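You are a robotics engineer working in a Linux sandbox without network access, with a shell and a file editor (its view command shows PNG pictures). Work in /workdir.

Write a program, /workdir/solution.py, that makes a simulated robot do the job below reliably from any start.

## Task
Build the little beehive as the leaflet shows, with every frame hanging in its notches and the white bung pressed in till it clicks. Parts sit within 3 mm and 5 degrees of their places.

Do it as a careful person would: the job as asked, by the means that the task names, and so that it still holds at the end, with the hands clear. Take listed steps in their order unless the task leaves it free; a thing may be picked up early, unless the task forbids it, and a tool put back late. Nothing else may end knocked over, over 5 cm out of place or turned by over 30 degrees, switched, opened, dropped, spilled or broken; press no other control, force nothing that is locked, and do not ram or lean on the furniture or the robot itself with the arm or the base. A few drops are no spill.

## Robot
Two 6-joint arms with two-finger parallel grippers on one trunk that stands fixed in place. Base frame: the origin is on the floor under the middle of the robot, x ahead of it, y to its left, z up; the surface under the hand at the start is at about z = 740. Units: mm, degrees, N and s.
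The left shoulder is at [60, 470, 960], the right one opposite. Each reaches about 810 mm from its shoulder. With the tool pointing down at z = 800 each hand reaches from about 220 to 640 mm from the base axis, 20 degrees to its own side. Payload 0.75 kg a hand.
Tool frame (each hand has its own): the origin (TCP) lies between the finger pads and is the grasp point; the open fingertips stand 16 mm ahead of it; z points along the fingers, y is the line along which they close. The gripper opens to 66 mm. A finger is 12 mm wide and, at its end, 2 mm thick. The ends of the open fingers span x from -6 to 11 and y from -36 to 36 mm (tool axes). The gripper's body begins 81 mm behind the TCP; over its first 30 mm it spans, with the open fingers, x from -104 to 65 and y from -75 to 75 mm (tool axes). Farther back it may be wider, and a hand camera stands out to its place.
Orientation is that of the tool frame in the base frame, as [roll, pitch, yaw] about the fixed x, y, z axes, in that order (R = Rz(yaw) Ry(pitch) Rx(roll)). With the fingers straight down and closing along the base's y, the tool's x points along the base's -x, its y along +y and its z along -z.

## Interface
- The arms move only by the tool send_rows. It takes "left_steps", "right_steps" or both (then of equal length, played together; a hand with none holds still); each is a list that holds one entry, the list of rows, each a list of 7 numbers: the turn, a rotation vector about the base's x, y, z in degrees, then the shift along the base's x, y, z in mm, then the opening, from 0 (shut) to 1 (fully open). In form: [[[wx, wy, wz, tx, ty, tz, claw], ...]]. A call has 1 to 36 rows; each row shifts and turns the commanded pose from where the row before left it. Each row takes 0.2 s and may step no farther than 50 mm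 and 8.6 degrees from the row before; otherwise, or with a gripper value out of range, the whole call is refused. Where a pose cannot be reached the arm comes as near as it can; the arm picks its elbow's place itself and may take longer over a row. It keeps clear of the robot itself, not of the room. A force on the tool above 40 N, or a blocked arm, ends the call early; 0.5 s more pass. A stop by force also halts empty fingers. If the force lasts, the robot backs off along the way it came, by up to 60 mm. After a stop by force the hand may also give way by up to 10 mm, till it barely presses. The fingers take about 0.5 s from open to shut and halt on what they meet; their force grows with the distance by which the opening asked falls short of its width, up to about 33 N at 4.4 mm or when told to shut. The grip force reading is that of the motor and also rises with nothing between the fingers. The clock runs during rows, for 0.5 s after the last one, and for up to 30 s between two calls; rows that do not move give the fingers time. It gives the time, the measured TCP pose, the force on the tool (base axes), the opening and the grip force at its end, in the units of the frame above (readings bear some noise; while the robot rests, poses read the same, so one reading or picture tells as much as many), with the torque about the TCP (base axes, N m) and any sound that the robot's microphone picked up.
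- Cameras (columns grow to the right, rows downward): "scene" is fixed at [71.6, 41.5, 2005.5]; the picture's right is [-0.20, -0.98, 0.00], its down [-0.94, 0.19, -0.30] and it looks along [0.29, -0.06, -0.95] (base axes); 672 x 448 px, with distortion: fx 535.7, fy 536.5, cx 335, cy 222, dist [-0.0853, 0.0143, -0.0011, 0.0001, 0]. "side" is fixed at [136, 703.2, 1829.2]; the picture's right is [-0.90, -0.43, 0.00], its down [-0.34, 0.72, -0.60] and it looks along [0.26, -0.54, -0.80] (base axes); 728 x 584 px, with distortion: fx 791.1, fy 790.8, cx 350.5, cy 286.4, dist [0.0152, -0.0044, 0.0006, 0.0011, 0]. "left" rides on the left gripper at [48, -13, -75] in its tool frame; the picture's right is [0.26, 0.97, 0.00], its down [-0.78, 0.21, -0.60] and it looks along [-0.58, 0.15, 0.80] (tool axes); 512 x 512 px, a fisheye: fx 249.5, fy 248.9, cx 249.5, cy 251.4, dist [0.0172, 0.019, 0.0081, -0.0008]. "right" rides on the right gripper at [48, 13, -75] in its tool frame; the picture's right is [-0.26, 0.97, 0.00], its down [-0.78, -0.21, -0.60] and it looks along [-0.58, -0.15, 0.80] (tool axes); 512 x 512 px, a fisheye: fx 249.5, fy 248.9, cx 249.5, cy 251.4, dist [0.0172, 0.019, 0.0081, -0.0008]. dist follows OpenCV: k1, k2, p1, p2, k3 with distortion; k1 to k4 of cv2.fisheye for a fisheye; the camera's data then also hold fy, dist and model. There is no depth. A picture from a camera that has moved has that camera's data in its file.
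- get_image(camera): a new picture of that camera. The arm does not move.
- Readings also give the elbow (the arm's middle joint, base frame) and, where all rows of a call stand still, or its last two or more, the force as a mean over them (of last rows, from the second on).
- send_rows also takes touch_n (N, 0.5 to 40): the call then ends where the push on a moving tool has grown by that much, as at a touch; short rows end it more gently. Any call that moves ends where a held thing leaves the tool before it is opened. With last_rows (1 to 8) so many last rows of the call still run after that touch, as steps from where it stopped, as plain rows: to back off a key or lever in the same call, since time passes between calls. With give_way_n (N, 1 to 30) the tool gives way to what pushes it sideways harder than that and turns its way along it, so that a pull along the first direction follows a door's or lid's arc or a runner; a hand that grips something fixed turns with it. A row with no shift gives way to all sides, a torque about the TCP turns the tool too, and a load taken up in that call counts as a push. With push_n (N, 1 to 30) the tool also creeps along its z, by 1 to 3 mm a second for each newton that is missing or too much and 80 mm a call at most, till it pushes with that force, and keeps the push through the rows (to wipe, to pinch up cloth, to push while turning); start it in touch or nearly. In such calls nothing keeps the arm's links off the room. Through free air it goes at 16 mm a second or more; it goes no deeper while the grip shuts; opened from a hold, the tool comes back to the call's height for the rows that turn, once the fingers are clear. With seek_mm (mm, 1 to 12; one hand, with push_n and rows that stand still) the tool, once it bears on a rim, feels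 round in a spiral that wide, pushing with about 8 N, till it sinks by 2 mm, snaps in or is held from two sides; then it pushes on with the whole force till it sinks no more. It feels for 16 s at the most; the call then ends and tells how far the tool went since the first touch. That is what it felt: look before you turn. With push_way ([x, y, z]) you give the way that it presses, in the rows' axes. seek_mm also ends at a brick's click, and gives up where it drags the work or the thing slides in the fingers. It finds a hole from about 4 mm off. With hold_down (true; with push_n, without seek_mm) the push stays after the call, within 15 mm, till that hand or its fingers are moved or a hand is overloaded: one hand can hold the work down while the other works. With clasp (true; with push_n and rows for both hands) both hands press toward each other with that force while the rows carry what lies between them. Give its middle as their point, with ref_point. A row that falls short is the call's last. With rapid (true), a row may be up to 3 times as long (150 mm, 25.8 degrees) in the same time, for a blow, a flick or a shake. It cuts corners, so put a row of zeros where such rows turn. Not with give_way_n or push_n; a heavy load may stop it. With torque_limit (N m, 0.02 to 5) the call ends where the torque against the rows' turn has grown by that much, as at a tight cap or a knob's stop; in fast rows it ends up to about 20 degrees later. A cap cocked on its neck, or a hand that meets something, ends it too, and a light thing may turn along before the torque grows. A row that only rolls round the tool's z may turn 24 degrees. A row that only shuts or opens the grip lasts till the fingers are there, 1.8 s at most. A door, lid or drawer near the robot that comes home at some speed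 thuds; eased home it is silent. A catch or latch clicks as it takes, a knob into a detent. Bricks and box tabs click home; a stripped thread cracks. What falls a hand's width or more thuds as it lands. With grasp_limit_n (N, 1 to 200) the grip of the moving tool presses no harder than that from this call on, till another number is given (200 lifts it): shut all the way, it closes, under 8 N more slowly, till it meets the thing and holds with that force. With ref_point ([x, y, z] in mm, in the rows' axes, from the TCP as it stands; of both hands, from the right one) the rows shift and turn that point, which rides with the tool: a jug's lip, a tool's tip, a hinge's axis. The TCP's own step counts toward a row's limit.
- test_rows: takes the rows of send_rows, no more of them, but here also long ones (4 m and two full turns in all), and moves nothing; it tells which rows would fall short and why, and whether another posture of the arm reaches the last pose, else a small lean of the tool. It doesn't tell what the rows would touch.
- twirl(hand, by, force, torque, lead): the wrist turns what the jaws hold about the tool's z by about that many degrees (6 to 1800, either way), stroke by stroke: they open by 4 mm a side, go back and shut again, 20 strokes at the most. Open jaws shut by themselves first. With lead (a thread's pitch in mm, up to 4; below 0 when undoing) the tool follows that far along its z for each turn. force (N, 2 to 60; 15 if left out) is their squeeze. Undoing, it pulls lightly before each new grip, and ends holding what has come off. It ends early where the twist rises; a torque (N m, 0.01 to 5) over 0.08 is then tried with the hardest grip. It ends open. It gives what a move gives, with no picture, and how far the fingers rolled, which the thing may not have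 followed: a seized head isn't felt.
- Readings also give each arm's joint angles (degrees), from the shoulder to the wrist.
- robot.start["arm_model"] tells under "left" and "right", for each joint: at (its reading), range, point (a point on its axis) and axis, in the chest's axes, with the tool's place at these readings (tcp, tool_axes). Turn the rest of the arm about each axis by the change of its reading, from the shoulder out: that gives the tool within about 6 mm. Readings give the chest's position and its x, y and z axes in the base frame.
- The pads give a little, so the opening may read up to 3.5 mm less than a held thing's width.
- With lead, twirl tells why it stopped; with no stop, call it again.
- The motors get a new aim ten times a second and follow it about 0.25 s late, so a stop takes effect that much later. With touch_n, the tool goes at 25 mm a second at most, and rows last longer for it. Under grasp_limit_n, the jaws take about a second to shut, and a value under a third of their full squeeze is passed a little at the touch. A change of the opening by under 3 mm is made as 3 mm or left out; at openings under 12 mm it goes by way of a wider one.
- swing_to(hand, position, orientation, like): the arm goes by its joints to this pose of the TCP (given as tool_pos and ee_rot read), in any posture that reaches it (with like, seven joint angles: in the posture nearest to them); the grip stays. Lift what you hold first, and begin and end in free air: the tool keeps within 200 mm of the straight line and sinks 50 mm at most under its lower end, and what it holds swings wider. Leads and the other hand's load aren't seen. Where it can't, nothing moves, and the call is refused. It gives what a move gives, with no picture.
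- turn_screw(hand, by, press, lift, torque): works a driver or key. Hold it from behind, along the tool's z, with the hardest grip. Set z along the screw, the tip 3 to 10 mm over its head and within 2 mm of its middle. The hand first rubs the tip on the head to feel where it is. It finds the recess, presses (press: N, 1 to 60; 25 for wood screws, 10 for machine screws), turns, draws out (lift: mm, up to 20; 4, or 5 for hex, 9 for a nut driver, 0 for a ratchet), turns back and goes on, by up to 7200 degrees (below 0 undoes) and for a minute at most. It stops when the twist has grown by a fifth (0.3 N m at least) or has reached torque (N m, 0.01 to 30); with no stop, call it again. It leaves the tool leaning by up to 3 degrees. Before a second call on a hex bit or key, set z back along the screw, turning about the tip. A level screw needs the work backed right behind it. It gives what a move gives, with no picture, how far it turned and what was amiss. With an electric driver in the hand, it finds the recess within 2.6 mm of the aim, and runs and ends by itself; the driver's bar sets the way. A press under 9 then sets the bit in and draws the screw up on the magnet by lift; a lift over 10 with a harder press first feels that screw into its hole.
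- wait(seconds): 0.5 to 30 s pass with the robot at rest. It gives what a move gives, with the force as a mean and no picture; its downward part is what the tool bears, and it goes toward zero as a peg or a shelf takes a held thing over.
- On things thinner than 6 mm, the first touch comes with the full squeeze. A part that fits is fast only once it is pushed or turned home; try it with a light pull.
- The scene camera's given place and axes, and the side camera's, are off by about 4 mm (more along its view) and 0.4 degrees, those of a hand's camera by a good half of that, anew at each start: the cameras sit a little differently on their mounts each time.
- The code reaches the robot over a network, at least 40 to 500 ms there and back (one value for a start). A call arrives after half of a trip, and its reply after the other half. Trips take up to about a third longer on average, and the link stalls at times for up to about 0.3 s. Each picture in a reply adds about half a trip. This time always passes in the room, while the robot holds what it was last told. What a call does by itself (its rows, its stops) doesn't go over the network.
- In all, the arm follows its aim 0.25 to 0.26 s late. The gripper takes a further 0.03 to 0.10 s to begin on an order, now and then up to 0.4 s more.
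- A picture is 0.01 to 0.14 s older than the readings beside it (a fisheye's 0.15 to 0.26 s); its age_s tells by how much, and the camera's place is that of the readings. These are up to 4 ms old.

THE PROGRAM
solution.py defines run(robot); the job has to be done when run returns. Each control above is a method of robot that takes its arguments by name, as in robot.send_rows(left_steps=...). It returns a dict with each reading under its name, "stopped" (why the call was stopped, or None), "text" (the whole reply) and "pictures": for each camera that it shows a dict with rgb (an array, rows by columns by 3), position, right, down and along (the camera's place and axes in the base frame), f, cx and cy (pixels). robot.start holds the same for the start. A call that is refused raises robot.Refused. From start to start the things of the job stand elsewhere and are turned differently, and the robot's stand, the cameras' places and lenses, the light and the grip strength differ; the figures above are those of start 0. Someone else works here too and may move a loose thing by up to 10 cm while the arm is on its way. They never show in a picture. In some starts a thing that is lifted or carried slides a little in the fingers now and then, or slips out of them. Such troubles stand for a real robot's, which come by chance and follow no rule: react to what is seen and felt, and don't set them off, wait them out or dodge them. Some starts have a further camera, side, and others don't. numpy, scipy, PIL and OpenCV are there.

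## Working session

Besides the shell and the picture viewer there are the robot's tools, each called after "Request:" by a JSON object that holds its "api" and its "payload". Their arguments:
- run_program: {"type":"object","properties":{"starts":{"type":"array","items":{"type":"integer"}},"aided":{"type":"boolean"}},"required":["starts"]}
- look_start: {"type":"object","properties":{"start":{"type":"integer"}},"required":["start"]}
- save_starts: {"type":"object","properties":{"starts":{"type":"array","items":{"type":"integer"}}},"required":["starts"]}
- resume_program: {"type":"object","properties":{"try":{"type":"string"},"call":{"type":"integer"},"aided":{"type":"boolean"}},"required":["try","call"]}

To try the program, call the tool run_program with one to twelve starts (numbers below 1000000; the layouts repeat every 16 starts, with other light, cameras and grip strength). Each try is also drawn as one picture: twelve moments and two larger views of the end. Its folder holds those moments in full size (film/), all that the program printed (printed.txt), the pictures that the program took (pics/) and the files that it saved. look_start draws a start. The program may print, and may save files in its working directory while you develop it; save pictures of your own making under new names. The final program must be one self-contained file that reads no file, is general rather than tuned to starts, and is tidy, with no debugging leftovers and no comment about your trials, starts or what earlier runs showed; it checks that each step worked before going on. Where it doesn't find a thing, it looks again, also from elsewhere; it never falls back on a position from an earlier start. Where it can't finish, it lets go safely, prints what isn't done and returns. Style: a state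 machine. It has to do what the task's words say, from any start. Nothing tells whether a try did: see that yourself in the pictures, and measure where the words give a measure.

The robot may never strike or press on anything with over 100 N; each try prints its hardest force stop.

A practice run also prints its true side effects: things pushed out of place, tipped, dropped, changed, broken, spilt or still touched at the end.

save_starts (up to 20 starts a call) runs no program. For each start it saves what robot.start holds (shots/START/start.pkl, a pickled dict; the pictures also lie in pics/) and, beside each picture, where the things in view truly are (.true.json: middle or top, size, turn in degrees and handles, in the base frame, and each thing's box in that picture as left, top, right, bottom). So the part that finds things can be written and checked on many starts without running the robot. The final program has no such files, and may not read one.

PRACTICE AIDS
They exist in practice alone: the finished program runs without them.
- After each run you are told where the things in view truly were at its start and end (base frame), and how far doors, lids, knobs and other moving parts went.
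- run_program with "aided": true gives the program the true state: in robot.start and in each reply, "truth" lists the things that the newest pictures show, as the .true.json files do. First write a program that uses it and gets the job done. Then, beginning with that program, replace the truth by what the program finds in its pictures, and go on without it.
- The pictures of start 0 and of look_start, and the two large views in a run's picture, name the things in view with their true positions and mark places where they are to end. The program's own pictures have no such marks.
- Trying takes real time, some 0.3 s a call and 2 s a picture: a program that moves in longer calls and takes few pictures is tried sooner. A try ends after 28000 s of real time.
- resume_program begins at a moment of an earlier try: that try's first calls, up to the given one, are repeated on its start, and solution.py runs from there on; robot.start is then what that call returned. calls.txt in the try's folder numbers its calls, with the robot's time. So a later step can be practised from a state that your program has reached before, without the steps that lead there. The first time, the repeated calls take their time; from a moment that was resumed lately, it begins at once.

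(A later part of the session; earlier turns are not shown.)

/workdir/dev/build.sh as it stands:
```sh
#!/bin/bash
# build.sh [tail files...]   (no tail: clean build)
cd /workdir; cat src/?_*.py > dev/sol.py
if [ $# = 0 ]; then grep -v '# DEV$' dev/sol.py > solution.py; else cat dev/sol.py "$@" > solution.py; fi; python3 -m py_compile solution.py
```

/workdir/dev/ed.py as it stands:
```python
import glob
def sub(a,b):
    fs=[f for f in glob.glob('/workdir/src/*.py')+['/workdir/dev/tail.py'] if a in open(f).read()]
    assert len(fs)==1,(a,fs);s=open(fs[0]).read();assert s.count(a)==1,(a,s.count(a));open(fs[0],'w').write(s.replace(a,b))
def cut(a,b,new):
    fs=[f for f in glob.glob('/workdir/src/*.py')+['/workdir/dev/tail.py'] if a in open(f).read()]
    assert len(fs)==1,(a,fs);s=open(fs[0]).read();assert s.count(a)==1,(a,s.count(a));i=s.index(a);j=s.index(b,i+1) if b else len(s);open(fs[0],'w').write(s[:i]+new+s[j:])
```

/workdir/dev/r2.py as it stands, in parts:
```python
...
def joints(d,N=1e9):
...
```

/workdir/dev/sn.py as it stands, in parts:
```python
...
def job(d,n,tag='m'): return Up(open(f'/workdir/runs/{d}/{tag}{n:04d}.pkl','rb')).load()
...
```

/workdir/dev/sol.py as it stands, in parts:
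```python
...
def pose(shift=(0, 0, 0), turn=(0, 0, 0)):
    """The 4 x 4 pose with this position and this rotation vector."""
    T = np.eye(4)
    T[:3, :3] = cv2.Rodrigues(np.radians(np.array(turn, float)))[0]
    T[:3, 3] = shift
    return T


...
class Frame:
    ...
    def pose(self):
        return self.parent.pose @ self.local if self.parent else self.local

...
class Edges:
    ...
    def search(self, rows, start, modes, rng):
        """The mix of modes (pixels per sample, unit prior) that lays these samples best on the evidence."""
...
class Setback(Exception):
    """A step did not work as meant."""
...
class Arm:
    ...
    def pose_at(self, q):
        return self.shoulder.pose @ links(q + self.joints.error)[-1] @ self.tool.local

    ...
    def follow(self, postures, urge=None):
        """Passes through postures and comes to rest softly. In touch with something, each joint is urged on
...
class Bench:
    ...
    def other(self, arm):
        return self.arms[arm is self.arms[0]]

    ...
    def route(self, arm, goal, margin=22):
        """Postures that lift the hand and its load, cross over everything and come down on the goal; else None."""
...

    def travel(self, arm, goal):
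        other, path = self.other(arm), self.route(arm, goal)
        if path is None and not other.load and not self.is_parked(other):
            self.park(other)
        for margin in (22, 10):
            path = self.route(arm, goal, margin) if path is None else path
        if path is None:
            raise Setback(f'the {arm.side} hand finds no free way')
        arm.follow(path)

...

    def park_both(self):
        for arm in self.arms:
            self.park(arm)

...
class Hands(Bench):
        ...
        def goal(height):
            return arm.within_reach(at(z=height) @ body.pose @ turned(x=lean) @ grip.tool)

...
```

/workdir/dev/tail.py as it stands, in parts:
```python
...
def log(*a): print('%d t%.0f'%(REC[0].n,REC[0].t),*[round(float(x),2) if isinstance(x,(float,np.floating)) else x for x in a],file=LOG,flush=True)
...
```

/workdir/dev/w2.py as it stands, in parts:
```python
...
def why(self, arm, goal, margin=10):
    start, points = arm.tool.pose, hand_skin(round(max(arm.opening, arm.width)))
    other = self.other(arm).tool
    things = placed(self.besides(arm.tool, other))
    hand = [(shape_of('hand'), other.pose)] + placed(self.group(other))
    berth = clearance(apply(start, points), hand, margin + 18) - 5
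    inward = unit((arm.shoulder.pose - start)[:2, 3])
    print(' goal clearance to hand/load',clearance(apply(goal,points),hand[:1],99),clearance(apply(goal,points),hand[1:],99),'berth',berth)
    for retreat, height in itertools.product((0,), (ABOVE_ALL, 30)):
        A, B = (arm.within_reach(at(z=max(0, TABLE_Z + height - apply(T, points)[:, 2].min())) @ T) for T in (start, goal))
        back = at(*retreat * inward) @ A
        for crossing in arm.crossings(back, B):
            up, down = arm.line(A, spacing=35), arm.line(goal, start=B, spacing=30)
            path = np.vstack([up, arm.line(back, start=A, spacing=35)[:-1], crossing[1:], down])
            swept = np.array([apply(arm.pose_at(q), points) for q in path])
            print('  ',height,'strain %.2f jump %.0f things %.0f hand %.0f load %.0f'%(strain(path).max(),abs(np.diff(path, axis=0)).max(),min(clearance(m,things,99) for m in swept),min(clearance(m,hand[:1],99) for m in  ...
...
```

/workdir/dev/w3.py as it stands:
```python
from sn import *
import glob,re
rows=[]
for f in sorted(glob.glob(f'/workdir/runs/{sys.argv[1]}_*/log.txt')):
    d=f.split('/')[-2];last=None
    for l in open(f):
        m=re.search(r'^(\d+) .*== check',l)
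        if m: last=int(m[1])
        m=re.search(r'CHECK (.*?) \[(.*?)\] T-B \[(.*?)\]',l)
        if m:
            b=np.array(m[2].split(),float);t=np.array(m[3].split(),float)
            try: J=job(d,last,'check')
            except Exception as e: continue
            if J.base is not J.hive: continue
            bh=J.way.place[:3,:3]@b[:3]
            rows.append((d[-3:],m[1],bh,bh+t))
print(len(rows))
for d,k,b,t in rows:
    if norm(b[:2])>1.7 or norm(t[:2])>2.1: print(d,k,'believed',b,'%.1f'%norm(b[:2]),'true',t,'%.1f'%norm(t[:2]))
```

```bash
cd /workdir/dev; export OMP_NUM_THREADS=1 OPENBLAS_NUM_THREADS=1; grep -v look ../runs/041_start240/log.txt | grep -B12 -A6 "no free way out" | cut -c1-150 | sed 's/  */ /g' | head -60; python3 w3.py 041
```

```text
608 t1322 == insert gate 
611 t1326 steer z38 miss [-0.7 -0.3 -0.3 0.1 0.6 0.2] hand [ 0.1 -0.2 -2.6] Fz 0.2 T-B [ 0.4 -0.7 0.2] tilt 1
617 t1337 steer z27 miss [ 1.4 -0.3 0.2 -0.4 -0.4 -0.0] hand [ 0.1 0.0 -2.2] Fz 0.8 T-B [ 1.1 -0.5 -0.3] tilt 1
621 t1343 steer z27 miss [ 0.1 -0.2 -0.9 -0.3 -0.2 0.2] hand [ 0.1 0.1 -2.1] Fz -0.8 T-B [ 0.5 -0.3 -0.2] tilt 1
624 t1347 steer z26 miss [ 0.2 -0.3 -0.1 -0.5 -0.2 0.1] hand [ 0.0 0.3 -1.9] Fz 1.3 T-B [ 0.5 -0.2 0.0] tilt 1
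627 t1352 steer z1 miss [ 0.4 -0.4 -1.6 -0.2 -0.1 -0.0] hand [ 0.1 0.5 -1.7] Fz 1.3 T-B [ 0.9 -0.2 0.6] tilt 0
627 t1352 == release gate 
630 t1360 == check gate 
633 t1365 CHECK gate [ 0.3 -0.6 -2.2 0.6 0.2 0.0] T-B [ 0.3 -0.7 1.2] tilt 3
633 t1365 == choose gate 
634 t1365 plan 3 [437.1 -74.7 30.5] 
634 t1365 == take gate right grip [ -0.0 -17.6 54.2] tilt 20 lean 0 slide 0.0 cost 0.4
634 t1365 TROUBLE the left hand finds no free way out
634 t1365 == recover gate 
640 t1381 == choose gate 
641 t1381 plan 4 [437.0 -74.7 30.5] 
641 t1381 == take gate right grip [ -0.0 -11.2 56.5] tilt 20 lean 0 slide 0.0 cost 1.0
641 t1381 TROUBLE the left hand finds no free way out
641 t1381 == recover gate 
647 t1396 == choose gate 
648 t1396 plan 4 [436.9 -74.6 30.5] 
648 t1396 == take gate right grip [ -0.0 -13.9 56.9] tilt 30 lean 0 slide 0.0 cost 0.1
648 t1396 TROUBLE the left hand finds no free way out
648 t1396 == recover gate 
654 t1411 == choose gate 
655 t1411 plan 4 [436.8 -74.6 30.5] 
655 t1411 == take gate right grip [ -0.0 -17.6 54.2] tilt 20 lean 0 slide 0.0 cost 1.4
655 t1411 TROUBLE the left hand finds no free way out
655 t1411 == recover gate 
661 t1428 == choose gate 
662 t1428 plan 5 [436.8 -74.6 30.5] 
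662 t1428 == take gate right grip [ -0.0 -11.2 56.5] tilt 20 lean 0 slide 0.0 cost 2.0
676 t1459 == carry gate 
684 t1486 == insert gate 
90
240 gate believed [-0.1  0.3 -0.9] 0.3 true [1.7 1.4 0.0] 2.2
240 frame believed [ 1.2 -1.5  0.6] 1.9 true [ 1.5 -1.9 -0.5] 2.4
240 frame believed [ 1.4 -0.0 -0.1] 1.4 true [ 2.1  1.1 -0.5] 2.4
```

```bash
cd /workdir/dev; export OMP_NUM_THREADS=1 OPENBLAS_NUM_THREADS=1; sed -i '/^for d,n in \[/,$d' w2.py; sed -i 's/itertools.product((0,), (ABOVE_ALL, 30))/itertools.product((0,90), (ABOVE_ALL, 250))/' w2.py; cat > w6.py <<'E'
from w2 import *
for n in (634,655):
    J=job('041_start240',n,'take');a=J.arms[0];print(n,[(x.tool.pose[:3,3],x.joints.reading) for x in J.arms]);why(J,a,a.pose_at(a.parked))
    print(J.route(J.arms[1],J.arms[1].pose_at(J.arms[1].parked)) is not None)
E
python3 w6.py
```

```text
634 [(array([ 164.8,   28.9, 1000.1]), array([ -90.3,   25.6,   71.2,   31.1,   92.2, -108.6])), (array([315.5,  60.6, 840.5]), array([ 68.4,  46.9,  60.4, -15.2,  65.7,  59.6]))]
 goal clearance to hand/load 99 99 berth 23
   152 strain 0.00 jump 4 things 99 hand -26 load 99
   152 strain 0.00 jump 4 things 99 hand -31 load 99
   250 strain 0.00 jump 4 things 99 hand -25 load 99
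   250 strain 0.00 jump 4 things 99 hand -31 load 99
   152 strain 0.00 jump 9 things 99 hand -12 load 99
   152 strain 0.00 jump 9 things 99 hand -4 load 99
   250 strain 0.00 jump 10 things 99 hand -10 load 99
   250 strain 0.00 jump 10 things 99 hand -3 load 99
True
655 [(array([ 163.9,   29.8, 1135.7]), array([-90.5,  30.9,  36.0,  35.4, 118.0, -92.2])), (array([308.9,  59.8, 966.7]), array([ 68.4,  42.4,  44.1, -11.7,  86.7,  53.7]))]
 goal clearance to hand/load 99 99 berth 23
   152 strain 0.75 jump 4 things 99 hand -26 load 99
   152 strain 0.75 jump 4 things 99 hand -31 load 99
   250 strain 0.75 jump 4 things 99 hand -26 load 99
   250 strain 0.75 jump 4 things 99 hand -31 load 99
   152 strain 0.75 jump 16 things 99 hand -11 load 99
   152 strain 0.75 jump 16 things 99 hand -8 load 99
   250 strain 0.75 jump 16 things 99 hand -11 load 99
   250 strain 0.75 jump 16 things 99 hand -8 load 99
True
```

```bash
cd /workdir/dev; export OMP_NUM_THREADS=1 OPENBLAS_NUM_THREADS=1; python3 - <<'E'
from ed import *
cut("    def travel(self, arm, goal):","    def park_both(self):",'''    def go(self, arm, goal, margins=(22, 10)):
        """Takes the roomiest route to a goal. False if none is free."""
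        for margin in margins:
            path = self.route(arm, goal, margin)
            if path is not None:
                arm.follow(path)
                return True
        return False

    def travel(self, arm, goal):
        """Goes to a goal, and parks the other hand first if that is in the way."""
        if not self.go(arm, goal, [22]):
            if not self.other(arm).load:
                self.park(self.other(arm))
            if not self.go(arm, goal):
                raise Setback(f'the {arm.side} hand finds no free way')

    def is_parked(self, arm):
        return abs(arm.joints.reading - arm.parked).max() < 6

    def park(self, arm):
        """Parks a hand, and the other one first if that is empty and in the way."""
        def parks(each):
            return self.is_parked(each) or self.go(each, each.pose_at(each.parked))

        if not (parks(arm) or not self.other(arm).load and parks(self.other(arm)) and parks(arm)):
            raise Setback(f'the {arm.side} hand finds no free way out')

''')
E
./build.sh dev/tail.py; awk 'length>120' ../src/*.py; grep -v look ../runs/041_start240/log.txt | grep -B4 -A6 "not where" | cut -c1-150 | sed 's/  */ /g'; cat sim.py | head -50
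```

```text
1177 t2533 CHECK frame [-1.4 -0.0 -0.1 -0.1 0.0 0.5] T-B [ 0.7 1.1 -0.4] tilt 0
1177 t2533 == choose frame 
1178 t2533 plan 0 [436.4 -73.5 30.2] 
1178 t2533 == take crown board right grip [ 0.6 0.0 25.6] tilt 10 lean 0 slide 0.0 cost 0.0
1182 t2554 TROUBLE the crown board is not where it was
1182 t2554 == recover crown board 
1185 t2562 == choose crown board 
1189 t2574 plan 0 [436.4 -73.5 30.3] 
1189 t2574 == take crown board right grip [-2.2 0.0 26.4] tilt 20 lean 0 slide 0.0 cost 0.0
1209 t2619 == carry crown board 
1215 t2636 == insert crown board 
"""kinematic dry run of the whole job: sim.py layouts..."""
import sys,os,pickle,time,multiprocessing as mp,traceback
sys.path[:0]=['/workdir','/workdir/dev'];os.makedirs('/tmp/sim',exist_ok=True);os.chdir('/workdir/dev')
import fit0
os.chdir('/tmp/sim')
import solution as S
from solution import *
os.chdir('/workdir/dev')
KIND={'side':'side wall','end':'end wall','entrance':'entrance wall','crown':'crown board'}
LEAF=[(741,-156,-8),(742,10,-4),(721,-3,4),(683,-54,9),(699,-123,-7),(718,-39,-1),(712,110,2),(804,-63,1),(732,-91,2),(749,89,9),(752,87,-6),(727,-57,16),(742,-120,12),(692,-24,1),(722,-50,1),(761,17,-2)]
def seg(a,b,n=8): return np.linspace(a,b,n)
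class Fake:
    class Refused(Exception): pass
    def __init__(s,n): s.start=pickle.load(open(f'../shots/{n%32}/start.pkl','rb'));s.r={k:v for k,v in s.start.items() if k!='pictures'};s.r['stopped']=None;s.r['text']='';s.C={};s.q={};s.n=0;s.t=0;s.truth=None;s.hits={}
    def out(s,h):
        T=pose(SHOULDER[h])@links(s.q[h])[-1];s.r[h+'_tool_pos']=T[:3,3];s.r[h+'_ee_rot']=Rotation.from_matrix(T[:3,:3]).as_euler('xyz',degrees=True);s.n+=1;return dict(s.r)
    def swing_to(s,hand,position,orientation,like):
        s.C[hand]=pose(position,Rotation.from_euler('xyz',orientation,degrees=True).as_rotvec(degrees=True));s.q[hand]=joints_for(inverse(pose(SHOULDER[hand]))@s.C[hand]);return s.out(hand)
    def send_rows(s,**kw):
        h='left' if 'left_steps' in kw else 'right';J=s.J;arm=[a for a in J.arms if a.side==h][0];rows=kw[h+'_steps'][0]
        B=J.besides(arm.tool);o=J.other(arm);OL=[pose(SHOULDER[o.side])@L for L in links(s.q[o.side])]
        for row in rows:
            p=s.C[h][:3,3]+row[3:6];s.C[h]=pose(turn=row[:3])@s.C[h];s.C[h][:3,3]=p;s.t+=.2
            od=joints_for(inverse(pose(SHOULDER[h]))@s.C[h]);dn,up=arm.leads(s.q[h])-arm.learnt-arm.drift;s.q[h]=np.clip(s.q[h],od-up,od-dn)
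            L=[pose(SHOULDER[h])@L for L in links(s.q[h])];P=apply(L[-1],hand_skin(round(max(arm.opening,arm.width))))
            hit=lambda k,c:s.hits.__setitem__(k,min(s.hits.get(k,99),round(c)))
            if clearance(P,placed(B),0)<-1:
                for b in B:
                    c=clearance(P,placed([b]),0)
                    if c<-1: hit(f'{s.state}:{J.part and J.part.kind}:hand-{b.kind}',c)
            d=norm(np.vstack([seg(L[2][:3,3],L[3][:3,3]),seg(L[3][:3,3],L[5][:3,3])[:5]])[:,None]-np.vstack([seg(OL[2][:3,3],OL[3][:3,3]),seg(OL[3][:3,3],OL[5][:3,3])[:5]]),axis=2).min()
            if d<130: hit(f'{s.state}:arms',d-130)
            c=clearance(P,[(shape_of('hand'),OL[-1])],15)
            if c<15: hit(f'{s.state}:{J.part and J.part.kind}:hands',c)
        w=rows[-1][6]*66;s.r[h+'_gripper_width']=w if w>0 else s.held;s.t+=.7
        s.r['heard']='snap' if s.state=='insert' else ''
        return s.out(h)
class Dry(Job):
    def picture(s,name):
        s.robot.pics+=1
        if s.resume==s.survey: return Picture(s.robot.start['pictures'][name],s.cameras[name])
    def match(s,p):
        for b in s.bodies: b.shown,b.match=100,.9
    def look(s,eyes,*a): s.robot.pics+=len(eyes);s.match(0);eyes[0].calibrated=True
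    def find(s,p,roots,within=0): s.match(0);return roots
    def shut_on(s,arm,body,grip): s.robot.held=grip.width-.5;Job.shut_on(s,arm,body,grip)
    def press(s): s.robot.held=0;return Job.press(s)
def job(n):
    t0=time.process_time();R=Fake(n);R.pics=0;S.REC[0]=R;S.LOG=open(f'/tmp/sim/{n}.txt','w');S.NTR[0]=0;J=R.J=Dry(R);out=[]
    for a in J.arms: a.camera.checked=True
```

```bash
cd /workdir/dev; export OMP_NUM_THREADS=1 OPENBLAS_NUM_THREADS=1; nproc; time timeout 560 python3 sim.py $(seq 0 15) 2>&1 | cut -c1-230; grep -n "^118[0-9] " ../runs/041_start240/log.txt | grep look | cut -c1-160
```

```text
1
0: 14 done t936 cpu55 SET_ASIDE
     HITS {'press:bung:hand-bung': -7}
1: 14 done t849 cpu42 DRAW_NEAR
     HITS {'press:bung:hand-bung': -6}
2: 14 done t937 cpu73 DRAW_NEAR
     HITS {'press:bung:hand-bung': -6}
3: 14 done t785 cpu33 
     HITS {'press:bung:hand-bung': -6}
4: 14 done t841 cpu37 
     HITS {'press:bung:hand-bung': -7}
5: 14 done t869 cpu36 
     HITS {'press:bung:hand-bung': -7}
6: 14 done t844 cpu34 
     HITS {'press:bung:hand-bung': -6}
7: 14 done t1052 cpu56 DRAW_NEAR
     HITS {'press:bung:hand-bung': -7}
8: 14 done t863 cpu36 
     HITS {'press:bung:hand-bung': -7}
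9: 14 done t883 cpu33 DRAW_NEAR
     HITS {'press:bung:hand-bung': -6}
10: 14 done t817 cpu32 
     HITS {'press:bung:hand-bung': -7}
11: 14 done t884 cpu38 
     HITS {'press:bung:hand-bung': -6}
12: 14 done t932 cpu177 SET_ASIDE
     HITS {'press:bung:hand-bung': -7}
13: 14 done t834 cpu33 DRAW_NEAR
     HITS {'press:bung:hand-bung': -7}
14: 14 done t928 cpu39 SET_ASIDE
     HITS {'press:bung:hand-bung': -6}
15: 14 done t912 cpu62 
     HITS {'press:bung:hand-bung': -7}
694:1182 t2554   look right.3 roo1.0 cro.0 bun.9
698:1187 t2567   look scene.6 lea1.0 roo.5 rac.8 sid.9 sid.9 end.8 ent.3 cra.9 fra.5 fra.5 fra.5 fra.6 exc.7 cro.2 fee.5 flo.7 blo.8 gat.7 bun.8
699:1187 t2567   look scene.7 lea1.0 roo.5 rac.8 sid.9 sid.9 end.8 ent.3 cra.9 fra.5 fra.5 fra.5 fra.6 exc.7 cro.9 fee.5 flo.7 blo.9 gat.7 bun.8
700:1189 t2574   look right.9 roo1.0 cro.9 bun.8
real	7m9.526s
user	13m35.036s
sys	0m0.450s
```

```bash
cd /workdir/dev; ./build.sh; cd ..; cp solution.py /tmp/solution_042.py; cp -r src /tmp/src_042; wc -l solution.py; grep -n "DEV\|dev_\|open(\|pickle\|truth\|np.load\|imread" solution.py; awk 'length>120' solution.py; head -40 solution.py; python3 -m pyflakes solution.py 2>&1 | head; grep -n "print(" solution.py
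```

```text
2386 solution.py
"""Builds the little beehive with two arms, in the order of its leaflet.

Pictures are matched against box models of the kit. One Kalman filter holds where every part is and how far the
arms and cameras are from their readings. The hive is slid over the table to where an arm can reach the next seat,
each part is steered into its seat by sight, and it is checked there before the next one is taken.
Units: mm, degrees, N.
"""
import collections
import functools
import itertools

import cv2
import numpy as np
from scipy import linalg, ndimage, sparse
from scipy.sparse import csgraph
from scipy.spatial.transform import Rotation

norm = np.linalg.norm


# ---------------------------------------------------------------------------------------------------- geometry

def pose(shift=(0, 0, 0), turn=(0, 0, 0)):
    """The 4 x 4 pose with this position and this rotation vector."""
    T = np.eye(4)
    T[:3, :3] = cv2.Rodrigues(np.radians(np.array(turn, float)))[0]
    T[:3, 3] = shift
    return T


def at(x=0, y=0, z=0, yaw=0):
    return pose((x, y, z), (0, 0, yaw))


def turned(x=0, y=0, z=0):
    return pose(turn=(x, y, z))


def inverse(T):
    back = np.eye(4)
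python3.13: No module named pyflakes
1998:                print('Setback:', trouble)
2002:        print('Not fitted: ' + ', '.join(missing) if missing else 'The hive is built.')
```

Request:
{"api": "run_program", "payload": {"starts": [256,257,258,259,260,261,262,263]}}

```text
start 256: the program ran to its end; ended at 1475 s after 933 calls; force stops 0; side effects: none; picture: runs/042_start256/film.png
truly, at the start (base frame, mm): hive floor middle [544.0, -141.0, 809.0], turned -170.0 degrees; notched side wall middle [572.0, 196.0, 798.0], turned -84.0 degrees; notched side wall middle [624.0, 201.0, 798.0], turned -84.0 degrees; end wall middle [527.0, 123.0, 798.0], turned -84.0 degrees; entrance wall middle [510.0, 258.0, 798.0], turned -84.0 degrees; wax frame middle [383.0, 355.0, 808.0], turned -84.0 degrees; wax frame middle [387.0, 311.0, 808.0], turned -84.0 degrees; wax frame middle [391.0, 267.0, 808.0], turned -84.0 degrees; wax frame middle [396.0, 224.0, 808.0], turned -84.0 degrees; queen excluder middle [400.0, 180.0, 802.0], turned -84.0 degrees; candy feeder middle [353.0, -162.0, 782.0], turned -1.0 degrees; entrance gate middle [317.0, 52.0, 770.0], turned -80.0 degrees; crown board middle [364.0, -383.0, 751.0], turned -86.0 degrees; hive roof middle [581.0, -421.0, 768.0], turned 85.0 degrees; feed hole bung middle [479.0, 6.0, 750.0], turned -103.0 degrees; small parts block middle [332.0, 27.0, 753.0], turned -80.0 degrees
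truly, at the end (base frame, mm): hive floor middle [434.0, -74.0, 809.0], turned 46.0 degrees; notched side wall middle [404.0, -15.0, 802.0], turned 46.0 degrees; notched side wall middle [493.0, -102.0, 802.0], turned 46.0 degrees; end wall middle [522.0, 17.0, 802.0], turned -44.0 degrees; entrance wall middle [371.0, -139.0, 802.0], turned -44.0 degrees; wax frame middle [394.0, -114.0, 809.0], turned -134.0 degrees; wax frame middle [418.0, -90.0, 809.0], turned -135.0 degrees; wax frame middle [440.0, -66.0, 809.0], turned -134.0 degrees; wax frame middle [465.0, -42.0, 809.0], turned -135.0 degrees; queen excluder middle [483.0, -24.0, 803.0], turned -134.0 degrees; candy feeder middle [502.0, -3.0, 794.0], turned 46.0 degrees; entrance gate middle [362.0, -149.0, 778.0], turned -44.0 degrees; crown board middle [447.0, -58.0, 863.0], turned 46.0 degrees; hive roof middle [448.0, -59.0, 876.0], turned 46.0 degrees; feed hole bung middle [500.0, -4.0, 862.0], turned 46.0 degrees
The hive is built.

start 257: the program ran to its end; ended at 1180 s after 763 calls; force stops 0; side effects: none; picture: runs/042_start257/film.png
truly, at the start (base frame, mm): hive floor middle [559.0, -46.0, 809.0], turned -83.0 degrees; notched side wall middle [590.0, 296.0, 798.0], turned -103.0 degrees; notched side wall middle [641.0, 285.0, 798.0], turned -103.0 degrees; end wall middle [524.0, 242.0, 798.0], turned -103.0 degrees; entrance wall middle [551.0, 375.0, 798.0], turned -103.0 degrees; wax frame middle [395.0, 413.0, 808.0], turned -92.0 degrees; wax frame middle [393.0, 369.0, 808.0], turned -92.0 degrees; wax frame middle [391.0, 325.0, 808.0], turned -92.0 degrees; wax frame middle [390.0, 281.0, 808.0], turned -92.0 degrees; queen excluder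 middle [388.0, 237.0, 802.0], turned -92.0 degrees; candy feeder middle [327.0, -138.0, 782.0], turned -38.0 degrees; entrance gate middle [389.0, 110.0, 770.0], turned -90.0 degrees; crown board middle [446.0, -361.0, 751.0], turned -87.0 degrees; hive roof middle [664.0, -368.0, 768.0], turned 89.0 degrees; feed hole bung middle [358.0, -38.0, 750.0], turned 113.0 degrees; frame cradle middle [391.0, 325.0, 791.0], turned -92.0 degrees
truly, at the end (base frame, mm): hive floor middle [509.0, 26.0, 809.0], turned -106.0 degrees; notched side wall middle [564.0, -10.0, 802.0], turned -106.0 degrees; notched side wall middle [444.0, 23.0, 802.0], turned -106.0 degrees; end wall middle [475.0, -96.0, 802.0], turned 164.0 degrees; entrance wall middle [534.0, 114.0, 802.0], turned 164.0 degrees; wax frame middle [525.0, 82.0, 809.0], turned -106.0 degrees; wax frame middle [516.0, 49.0, 809.0], turned -106.0 degrees; wax frame middle [507.0, 15.0, 809.0], turned -106.0 degrees; candy feeder middle [483.0, -68.0, 794.0], turned 74.0 degrees; crown board middle [505.0, 8.0, 863.0], turned -106.0 degrees; hive roof middle [504.0, 7.0, 876.0], turned -106.0 degrees; frame cradle middle [391.0, 325.0, 791.0], turned -92.0 degrees
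Setback: the roof is not where it was
The hive is built.

start 258: the program ran to its end; ended at 1532 s after 911 calls; force stops 0; side effects: none; picture: runs/042_start258/film.png
truly, at the start (base frame, mm): hive floor middle [566.0, -108.0, 809.0], turned -90.0 degrees; notched side wall middle [549.0, 217.0, 798.0], turned -92.0 degrees; notched side wall middle [601.0, 215.0, 798.0], turned -92.0 degrees; end wall middle [495.0, 150.0, 798.0], turned -92.0 degrees; entrance wall middle [495.0, 286.0, 798.0], turned -92.0 degrees; wax frame middle [356.0, 319.0, 808.0], turned -86.0 degrees; wax frame middle [359.0, 275.0, 808.0], turned -86.0 degrees; wax frame middle [362.0, 231.0, 808.0], turned -86.0 degrees; wax frame middle [365.0, 187.0, 808.0], turned -86.0 degrees; queen excluder middle [368.0, 143.0, 802.0], turned -86.0 degrees; candy feeder middle [427.0, 5.0, 782.0], turned -14.0 degrees; entrance gate middle [315.0, -48.0, 770.0], turned -78.0 degrees; crown board middle [450.0, -450.0, 751.0], turned -67.0 degrees; hive roof middle [685.0, -490.0, 768.0], turned -92.0 degrees; feed hole bung middle [410.0, -192.0, 750.0], turned 35.0 degrees; small parts block middle [331.0, -73.0, 753.0], turned -78.0 degrees
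truly, at the end (base frame, mm): hive floor middle [523.0, -70.0, 809.0], turned -129.0 degrees; notched side wall middle [559.0, -124.0, 802.0], turned -129.0 degrees; notched side wall middle [462.0, -47.0, 802.0], turned -129.0 degrees; end wall middle [444.0, -169.0, 802.0], turned 141.0 degrees; entrance wall middle [581.0, 1.0, 802.0], turned 141.0 degrees; wax frame middle [560.0, -25.0, 809.0], turned -128.0 degrees; wax frame middle [538.0, -52.0, 809.0], turned -129.0 degrees; wax frame middle [517.0, -78.0, 809.0], turned -129.0 degrees; wax frame middle [496.0, -103.0, 809.0], turned -129.0 degrees; queen excluder middle [480.0, -123.0, 803.0], turned -129.0 degrees; candy feeder middle [461.0, -145.0, 794.0], turned 51.0 degrees; entrance gate middle [589.0, 12.0, 778.0], turned 141.0 degrees; crown board middle [511.0, -86.0, 863.0], turned -129.0 degrees; hive roof middle [511.0, -86.0, 876.0], turned -129.0 degrees; feed hole bung middle [464.0, -145.0, 862.0], turned 48.0 degrees
Setback: the excluder sits 2.2 mm and 0.2 degrees off
The hive is built.

start 259: the program ran to its end; ended at 1367 s after 788 calls; force stops 0; side effects: none; picture: runs/042_start259/film.png
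truly, at the start (base frame, mm): hive floor middle [489.0, -54.0, 809.0], turned -85.0 degrees; notched side wall middle [531.0, 281.0, 798.0], turned -90.0 degrees; notched side wall middle [583.0, 281.0, 798.0], turned -90.0 degrees; end wall middle [479.0, 213.0, 798.0], turned -90.0 degrees; entrance wall middle [475.0, 349.0, 798.0], turned -90.0 degrees; wax frame middle [331.0, 352.0, 808.0], turned -78.0 degrees; wax frame middle [341.0, 309.0, 808.0], turned -78.0 degrees; wax frame middle [350.0, 267.0, 808.0], turned -78.0 degrees; wax frame middle [360.0, 224.0, 808.0], turned -78.0 degrees; queen excluder middle [369.0, 181.0, 802.0], turned -78.0 degrees; candy feeder middle [325.0, -167.0, 782.0], turned 128.0 degrees; entrance gate middle [281.0, 57.0, 770.0], turned -68.0 degrees; crown board middle [312.0, -415.0, 751.0], turned -80.0 degrees; hive roof middle [512.0, -428.0, 768.0], turned 90.0 degrees; feed hole bung middle [298.0, -258.0, 750.0], turned -82.0 degrees; frame cradle middle [350.0, 267.0, 791.0], turned -78.0 degrees
truly, at the end (base frame, mm): hive floor middle [437.0, 12.0, 809.0], turned -119.0 degrees; notched side wall middle [482.0, -35.0, 802.0], turned -119.0 degrees; notched side wall middle [373.0, 25.0, 802.0], turned -119.0 degrees; end wall middle [375.0, -99.0, 802.0], turned -29.0 degrees; entrance wall middle [481.0, 92.0, 802.0], turned 151.0 degrees; wax frame middle [465.0, 63.0, 809.0], turned -119.0 degrees; wax frame middle [448.0, 34.0, 809.0], turned -119.0 degrees; wax frame middle [433.0, 2.0, 809.0], turned -119.0 degrees; wax frame middle [415.0, -26.0, 809.0], turned -119.0 degrees; queen excluder middle [403.0, -47.0, 803.0], turned -119.0 degrees; candy feeder middle [389.0, -74.0, 794.0], turned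 -119.0 degrees; entrance gate middle [487.0, 103.0, 778.0], turned 151.0 degrees; crown board middle [428.0, -6.0, 863.0], turned -119.0 degrees; hive roof middle [428.0, -6.0, 876.0], turned 61.0 degrees
The hive is built.

start 260: the program ran to its end; ended at 1369 s after 796 calls; force stops 0; side effects: none; picture: runs/042_start260/film.png
truly, at the start (base frame, mm): hive floor middle [453.0, -60.0, 809.0], turned -96.0 degrees; notched side wall middle [544.0, 282.0, 798.0], turned -90.0 degrees; notched side wall middle [596.0, 282.0, 798.0], turned -90.0 degrees; end wall middle [492.0, 214.0, 798.0], turned -90.0 degrees; entrance wall middle [488.0, 350.0, 798.0], turned -90.0 degrees; wax frame middle [357.0, 411.0, 808.0], turned -81.0 degrees; wax frame middle [363.0, 368.0, 808.0], turned -81.0 degrees; wax frame middle [370.0, 325.0, 808.0], turned -81.0 degrees; wax frame middle [377.0, 281.0, 808.0], turned -81.0 degrees; queen excluder middle [384.0, 238.0, 802.0], turned -81.0 degrees; candy feeder middle [615.0, -144.0, 782.0], turned -19.0 degrees; entrance gate middle [291.0, 70.0, 770.0], turned -103.0 degrees; crown board middle [333.0, -414.0, 751.0], turned -99.0 degrees; hive roof middle [549.0, -406.0, 768.0], turned -95.0 degrees; feed hole bung middle [626.0, 51.0, 750.0], turned 5.0 degrees; small parts block middle [295.0, 41.0, 753.0], turned -103.0 degrees
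truly, at the end (base frame, mm): hive floor middle [399.0, -30.0, 809.0], turned -118.0 degrees; notched side wall middle [444.0, -78.0, 802.0], turned -119.0 degrees; notched side wall middle [335.0, -17.0, 802.0], turned -119.0 degrees; end wall middle [338.0, -141.0, 802.0], turned -28.0 degrees; entrance wall middle [442.0, 50.0, 802.0], turned 152.0 degrees; wax frame middle [357.0, 412.0, 808.0], turned -81.0 degrees; wax frame middle [363.0, 368.0, 808.0], turned -81.0 degrees; wax frame middle [377.0, -68.0, 809.0], turned -119.0 degrees; wax frame middle [231.0, 108.0, 749.0], turned 62.0 degrees; queen excluder middle [367.0, -91.0, 803.0], turned -119.0 degrees; candy feeder middle [352.0, -116.0, 794.0], turned -118.0 degrees; entrance gate middle [449.0, 61.0, 778.0], turned 152.0 degrees; crown board middle [333.0, -414.0, 751.0], turned -99.0 degrees; hive roof middle [549.0, -406.0, 768.0], turned -95.0 degrees; feed hole bung middle [626.0, 51.0, 750.0], turned 5.0 degrees; frame cradle middle [370.0, 325.0, 791.0], turned -81.0 degrees
Setback: the left arm stopped: stopped in row 11 (left hand): the held thing left the tool; the commanded pose is now the measured one
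Setback: the fingers missed the frame
Setback: the fingers missed the frame
Setback: the fingers missed the frame
Setback: the fingers missed the frame
Setback: the fingers missed the frame
Setback: the fingers missed the frame
Setback: the fingers missed the frame
Setback: the fingers missed the frame
Setback: the fingers missed the frame
Setback: the fingers missed the frame
Setback: the fingers missed the frame
Setback: the fingers missed the frame
Not fitted: frame, frame, frame, crown board, bung, roof

start 261: the program ran to its end; ended at 1369 s after 785 calls; force stops 0; side effects: none; picture: runs/042_start261/film.png
truly, at the start (base frame, mm): hive floor middle [540.0, -48.0, 809.0], turned 2.0 degrees; notched side wall middle [552.0, 251.0, 798.0], turned -90.0 degrees; notched side wall middle [604.0, 251.0, 798.0], turned -90.0 degrees; end wall middle [500.0, 183.0, 798.0], turned -90.0 degrees; entrance wall middle [496.0, 319.0, 798.0], turned -90.0 degrees; wax frame middle [391.0, 329.0, 808.0], turned -96.0 degrees; wax frame middle [386.0, 285.0, 808.0], turned -96.0 degrees; wax frame middle [382.0, 241.0, 808.0], turned -96.0 degrees; wax frame middle [378.0, 197.0, 808.0], turned -96.0 degrees; queen excluder middle [373.0, 154.0, 802.0], turned -96.0 degrees; candy feeder middle [401.0, -232.0, 782.0], turned 138.0 degrees; entrance gate middle [328.0, 42.0, 770.0], turned -86.0 degrees; crown board middle [415.0, -439.0, 751.0], turned -76.0 degrees; hive roof middle [738.0, -470.0, 768.0], turned 27.0 degrees; feed hole bung middle [299.0, -183.0, 750.0], turned 26.0 degrees; small parts block middle [341.0, 15.0, 753.0], turned -86.0 degrees
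truly, at the end (base frame, mm): hive floor middle [473.0, -21.0, 809.0], turned -108.0 degrees; notched side wall middle [526.0, -59.0, 802.0], turned -108.0 degrees; notched side wall middle [408.0, -20.0, 802.0], turned -108.0 degrees; end wall middle [433.0, -142.0, 802.0], turned -18.0 degrees; entrance wall middle [502.0, 66.0, 802.0], turned 162.0 degrees; wax frame middle [492.0, 35.0, 809.0], turned -108.0 degrees; wax frame middle [480.0, 2.0, 809.0], turned -108.0 degrees; wax frame middle [470.0, -30.0, 809.0], turned -108.0 degrees; wax frame middle [459.0, -63.0, 809.0], turned -108.0 degrees; queen excluder middle [452.0, -86.0, 803.0], turned -108.0 degrees; candy feeder middle [442.0, -114.0, 794.0], turned -108.0 degrees; entrance gate middle [506.0, 79.0, 778.0], turned 162.0 degrees; crown board middle [465.0, -40.0, 863.0], turned -108.0 degrees; hive roof middle [466.0, -39.0, 876.0], turned 72.0 degrees; feed hole bung middle [442.0, -112.0, 862.0], turned 154.0 degrees
The hive is built.

start 262: the program ran to its end; ended at 1314 s after 796 calls; force stops 0; side effects: none; picture: runs/042_start262/film.png
truly, at the start (base frame, mm): hive floor middle [529.0, -8.0, 809.0], turned -120.0 degrees; notched side wall middle [604.0, 336.0, 798.0], turned -87.0 degrees; notched side wall middle [656.0, 339.0, 798.0], turned -87.0 degrees; end wall middle [556.0, 265.0, 798.0], turned -87.0 degrees; entrance wall middle [544.0, 400.0, 798.0], turned -87.0 degrees; wax frame middle [407.0, 383.0, 808.0], turned -99.0 degrees; wax frame middle [400.0, 340.0, 808.0], turned -99.0 degrees; wax frame middle [393.0, 296.0, 808.0], turned -99.0 degrees; wax frame middle [387.0, 253.0, 808.0], turned -99.0 degrees; queen excluder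 middle [380.0, 209.0, 802.0], turned -99.0 degrees; candy feeder middle [333.0, -95.0, 782.0], turned 165.0 degrees; entrance gate middle [325.0, 122.0, 770.0], turned -87.0 degrees; crown board middle [374.0, -360.0, 751.0], turned -99.0 degrees; hive roof middle [586.0, -350.0, 768.0], turned -81.0 degrees; feed hole bung middle [325.0, 4.0, 750.0], turned 79.0 degrees; frame cradle middle [393.0, 296.0, 791.0], turned -99.0 degrees
truly, at the end (base frame, mm): hive floor middle [472.0, 67.0, 809.0], turned -118.0 degrees; notched side wall middle [517.0, 19.0, 802.0], turned -118.0 degrees; notched side wall middle [407.0, 78.0, 802.0], turned -118.0 degrees; end wall middle [412.0, -45.0, 802.0], turned -28.0 degrees; entrance wall middle [514.0, 147.0, 802.0], turned 152.0 degrees; wax frame middle [498.0, 117.0, 809.0], turned -118.0 degrees; wax frame middle [482.0, 87.0, 809.0], turned -118.0 degrees; wax frame middle [466.0, 58.0, 809.0], turned -118.0 degrees; wax frame middle [450.0, 28.0, 809.0], turned -118.0 degrees; queen excluder middle [439.0, 6.0, 803.0], turned -118.0 degrees; candy feeder middle [425.0, -19.0, 794.0], turned 62.0 degrees; entrance gate middle [520.0, 159.0, 778.0], turned 152.0 degrees; crown board middle [462.0, 51.0, 863.0], turned -118.0 degrees; hive roof middle [464.0, 50.0, 876.0], turned -118.0 degrees; frame cradle middle [393.0, 296.0, 791.0], turned -99.0 degrees
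The hive is built.

start 263: the program ran to its end; ended at 1799 s after 1044 calls; force stops 0; side effects: none; picture: runs/042_start263/film.png
truly, at the start (base frame, mm): hive floor middle [595.0, -111.0, 809.0], turned -165.0 degrees; notched side wall middle [643.0, 214.0, 798.0], turned -89.0 degrees; notched side wall middle [695.0, 215.0, 798.0], turned -89.0 degrees; end wall middle [592.0, 145.0, 798.0], turned -89.0 degrees; entrance wall middle [585.0, 281.0, 798.0], turned -89.0 degrees; wax frame middle [414.0, 383.0, 808.0], turned -75.0 degrees; wax frame middle [425.0, 341.0, 808.0], turned -75.0 degrees; wax frame middle [437.0, 298.0, 808.0], turned -75.0 degrees; wax frame middle [448.0, 256.0, 808.0], turned -75.0 degrees; queen excluder middle [460.0, 213.0, 802.0], turned -75.0 degrees; candy feeder middle [390.0, -108.0, 782.0], turned -5.0 degrees; entrance gate middle [460.0, 116.0, 770.0], turned -80.0 degrees; crown board middle [434.0, -351.0, 751.0], turned -88.0 degrees; hive roof middle [651.0, -475.0, 768.0], turned 99.0 degrees; feed hole bung middle [584.0, 36.0, 750.0], turned 173.0 degrees; frame cradle middle [437.0, 298.0, 791.0], turned -75.0 degrees
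truly, at the end (base frame, mm): hive floor middle [452.0, -73.0, 809.0], turned 1.0 degrees; notched side wall middle [471.0, -11.0, 802.0], turned 1.0 degrees; notched side wall middle [475.0, -135.0, 802.0], turned 1.0 degrees; end wall middle [580.0, -71.0, 802.0], turned -89.0 degrees; entrance wall middle [361.0, -75.0, 802.0], turned -89.0 degrees; wax frame middle [395.0, -75.0, 809.0], turned -179.0 degrees; wax frame middle [430.0, -74.0, 809.0], turned -178.0 degrees; wax frame middle [463.0, -73.0, 809.0], turned -178.0 degrees; wax frame middle [497.0, -73.0, 809.0], turned -178.0 degrees; queen excluder middle [521.0, -72.0, 803.0], turned -179.0 degrees; candy feeder middle [551.0, -72.0, 794.0], turned -179.0 degrees; entrance gate middle [348.0, -74.0, 778.0], turned -89.0 degrees; crown board middle [473.0, -72.0, 863.0], turned 1.0 degrees; hive roof middle [472.0, -73.0, 876.0], turned -179.0 degrees; frame cradle middle [437.0, 298.0, 791.0], turned -75.0 degrees
The hive is built.
```

View /workdir/runs/042_start260/film.png

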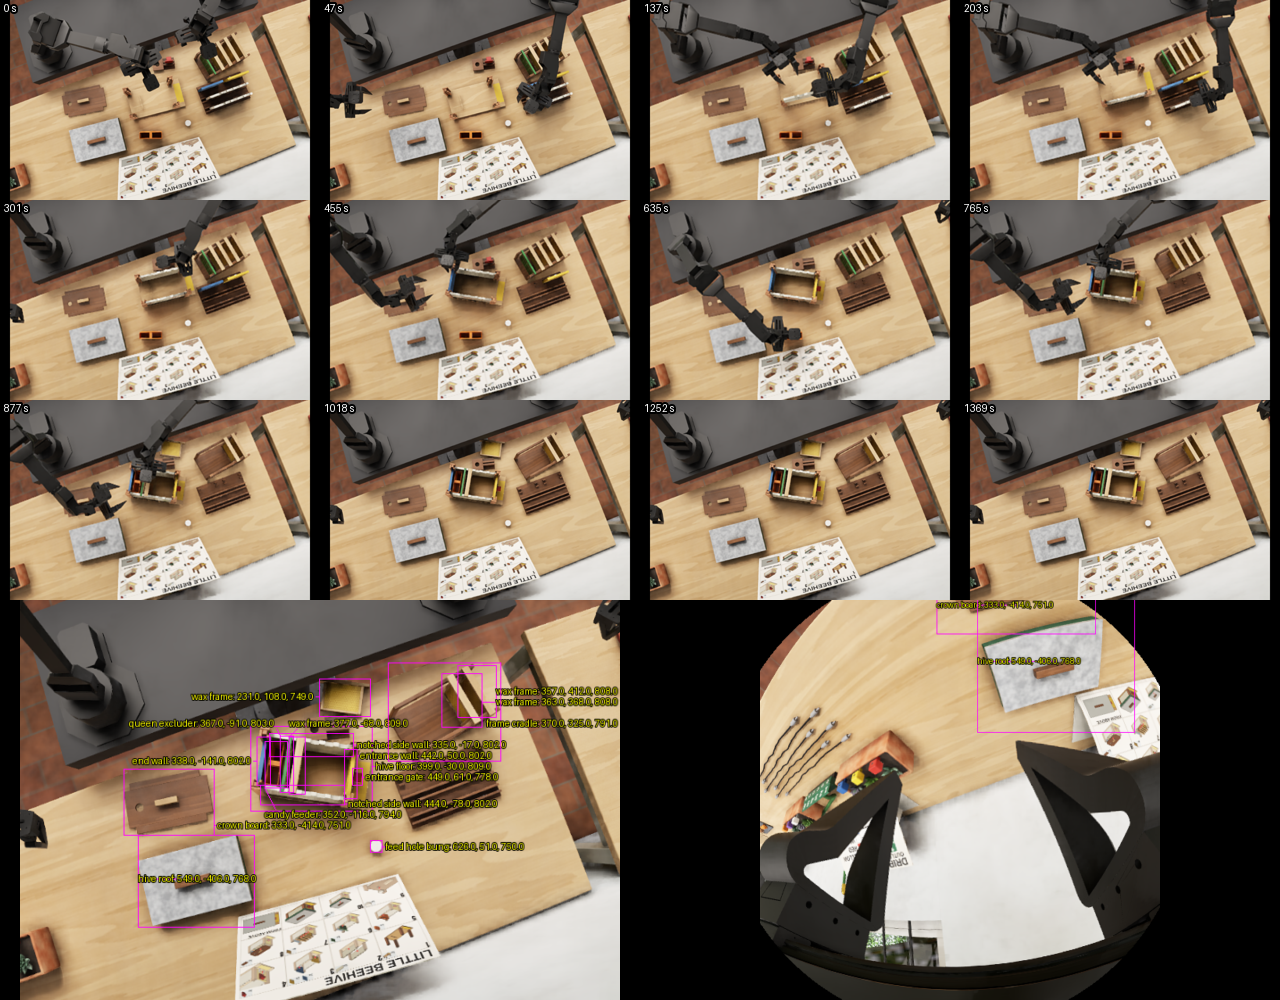

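```bash
cd /workdir; ls runs/042_start260 runs/042_start260/pics | head -20; ls runs/042_start260/pics | wc -l; echo; grep -h -B3 "TROUBLE.*left the tool;" runs/0*/log.txt | grep "== " | awk '{print $4,$5,$6}' | sort | uniq -c; ls -d runs/0[1-4]*_start* | wc -l; grep -l "left the tool;" runs/*/printed.txt | tr '\n' ' ' | sed 's#runs/##g;s#/printed.txt##g'
```

```text
runs/042_start260:
calls.txt
film
film.png
pics
printed.txt
solution.py

runs/042_start260/pics:
000_left.json
000_left.png
000_right.json
000_right.png
000_scene.json
000_scene.png
000_side.json
000_side.png
003_scene.json
003_scene.png
004_side.json
584

      2 carry crown board
      1 carry end wall
      1 carry side wall
132
011_start1 013_start48 017_start75 022_start155 028_start197 034_start208 034_start211 041_start237 041_start240 041_start246 042_start260 
```

```bash
cd /workdir; python3 - <<'E'
import glob,re,os
tot=0;takes={}
for f in sorted(glob.glob('/workdir/runs/0[1-4]*/log.txt')):
    L=[l for l in open(f) if ' look ' not in l]
    for i,l in enumerate(L):
        m=re.search(r'== take (.*?) (left|right)',l)
        if m: takes[m[1]]=takes.get(m[1],0)+1;tk=l
        if 'TROUBLE' in l and ('left the tool;' in l or 'slipped out' in l):
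            st=[x for x in L[:i] if '==' in x][-1]
            nx=[x.split('== ')[1].split()[0] if '==' in x else 'T:'+x.split('TROUBLE')[1][:28].strip() for x in L[i+1:i+14] if '==' in x or 'TROUBLE' in x]
            print(f.split('/')[-2],tk.split('==')[0],re.sub(r'grip \[.*?\]','',tk.split('== take')[1].split('lean')[0]),'|',st.split('==')[0],st.split('== ')[1].split()[0],'|',l.split()[0],l.split()[1],re.findall(r'row \d+',l),' '.join(nx[:8]))
print(takes,sum(takes.values()))
E
sed -n '505,560p' runs/042_start260/calls.txt | cut -c1-60 | tr '\n' ';'
```

```text
011_start1 35 t96   side wall left  tilt 40  | 18 t64  slide_hive | 36 t129 ['row 14'] recover choose slide_hive choose take T:the fingers did not get rou recover choose
013_start48 111 t217   side wall left  tilt 60  | 181 t325  slide_hive | 203 t384 ['row 11'] recover choose slide_hive choose take carry insert
017_start75 102 t205   side wall left  tilt 40  | 180 t310  slide_hive | 206 t375 ['row 7'] recover choose slide_hive choose slide_hive choose
022_start155 113 t219   side wall left  tilt 40  | 167 t302  slide_hive | 189 t357 ['row 11'] recover choose slide_hive choose take carry
028_start197 19 t52   side wall left  tilt 50  | 80 t161  slide_hive | 106 t234 ['row 6'] recover choose slide_hive choose take carry
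028_start197 449 t878   excluder left  tilt 40  | 449 t878  take | 463 t911 ['row 7'] recover follow_fall check choose take carry insert
034_start208 157 t313   side wall left  tilt 50  | 168 t338  carry | 171 t349 ['row 7'] recover follow_fall check choose take carry insert T:the side wall does not go i
034_start211 593 t1071   crown board right  tilt 10  | 604 t1092  carry | 606 t1095 ['row 4'] recover follow_fall seek choose take carry insert
041_start237 204 t405   end wall left  tilt 60  | 204 t405  take | 215 t433 ['row 8'] recover follow_fall check choose take carry insert T:the end wall has shifted to
041_start237 639 t1255   feeder right  tilt 20  | 639 t1255  take | 649 t1286 ['row 6'] recover follow_fall seek choose take carry insert
041_start240 305 t696   end wall left  tilt 40  | 320 t733  carry | 322 t736 ['row 5'] recover follow_fall check choose take carry insert T:the end wall has shifted to
041_start246 1049 t1661   crown board right  tilt 30  | 1064 t1690  carry | 1066 t1693 ['row 5'] recover follow_fall seek choose take T:the right arm stopped: stop recover follow_fall
041_start246 1075 t1708   crown board right  tilt 30  | 1075 t1708  take | 1090 t1736 ['row 8'] recover follow_fall seek choose take carry insert
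{'side wall': 198, 'end wall': 99, 'entrance wall': 96, 'gate': 98, 'feeder': 117, 'excluder': 93, 'frame': 322, 'crown board': 95, 'bung': 103, 'roof': 101} 1322
505 771.3 s get_image;506 771.5 s get_image;507 772.5 s send_rows;508 773.9 s send_rows;509 776.4 s send_rows;510 777.8 s send_rows;511 777.9 s get_image;512 778.0 s get_image;513 778.3 s get_image;514 784.7 s send_rows;515 784.7 s get_image;516 787.1 s send_rows;517 788.9 s send_rows;518 790.7 s send_rows;519 792.4 s send_rows;520 795.2 s send_rows;521 797.0 s send_rows;522 797.0 s get_image;523 798.0 s send_rows;524 799.4 s send_rows;525 799.4 s get_image;526 801.8 s send_rows;527 803.6 s send_rows;528 805.3 s send_rows;529 807.1 s send_rows;530 807.2 s get_image;531 810.5 s send_rows;532 811.6 s send_rows;533 812.4 s send_rows;534 813.8 s send_rows;535 816.4 s send_rows;536 817.2 s swing_to;537 817.9 s send_rows;538 819.1 s send_rows;539 821.7 s send_rows;540 823.3 s send_rows;541 829.7 s send_rows;542 829.8 s get_image;543 831.4 s get_image;544 839.7 s send_rows;545 839.8 s get_image;546 842.2 s send_rows;547 844.7 s send_rows;548 844.8 s get_image;549 846.7 s send_rows;550 847.5 s send_rows;551 848.9 s send_rows;552 848.9 s get_image;553 851.3 s send_rows;554 853.1 s send_rows;555 853.1 s get_image;556 859.7 s send_rows;557 862.3 s send_rows;558 862.4 s get_image;559 862.5 s get_image;560 865.0 s send_rows;
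```

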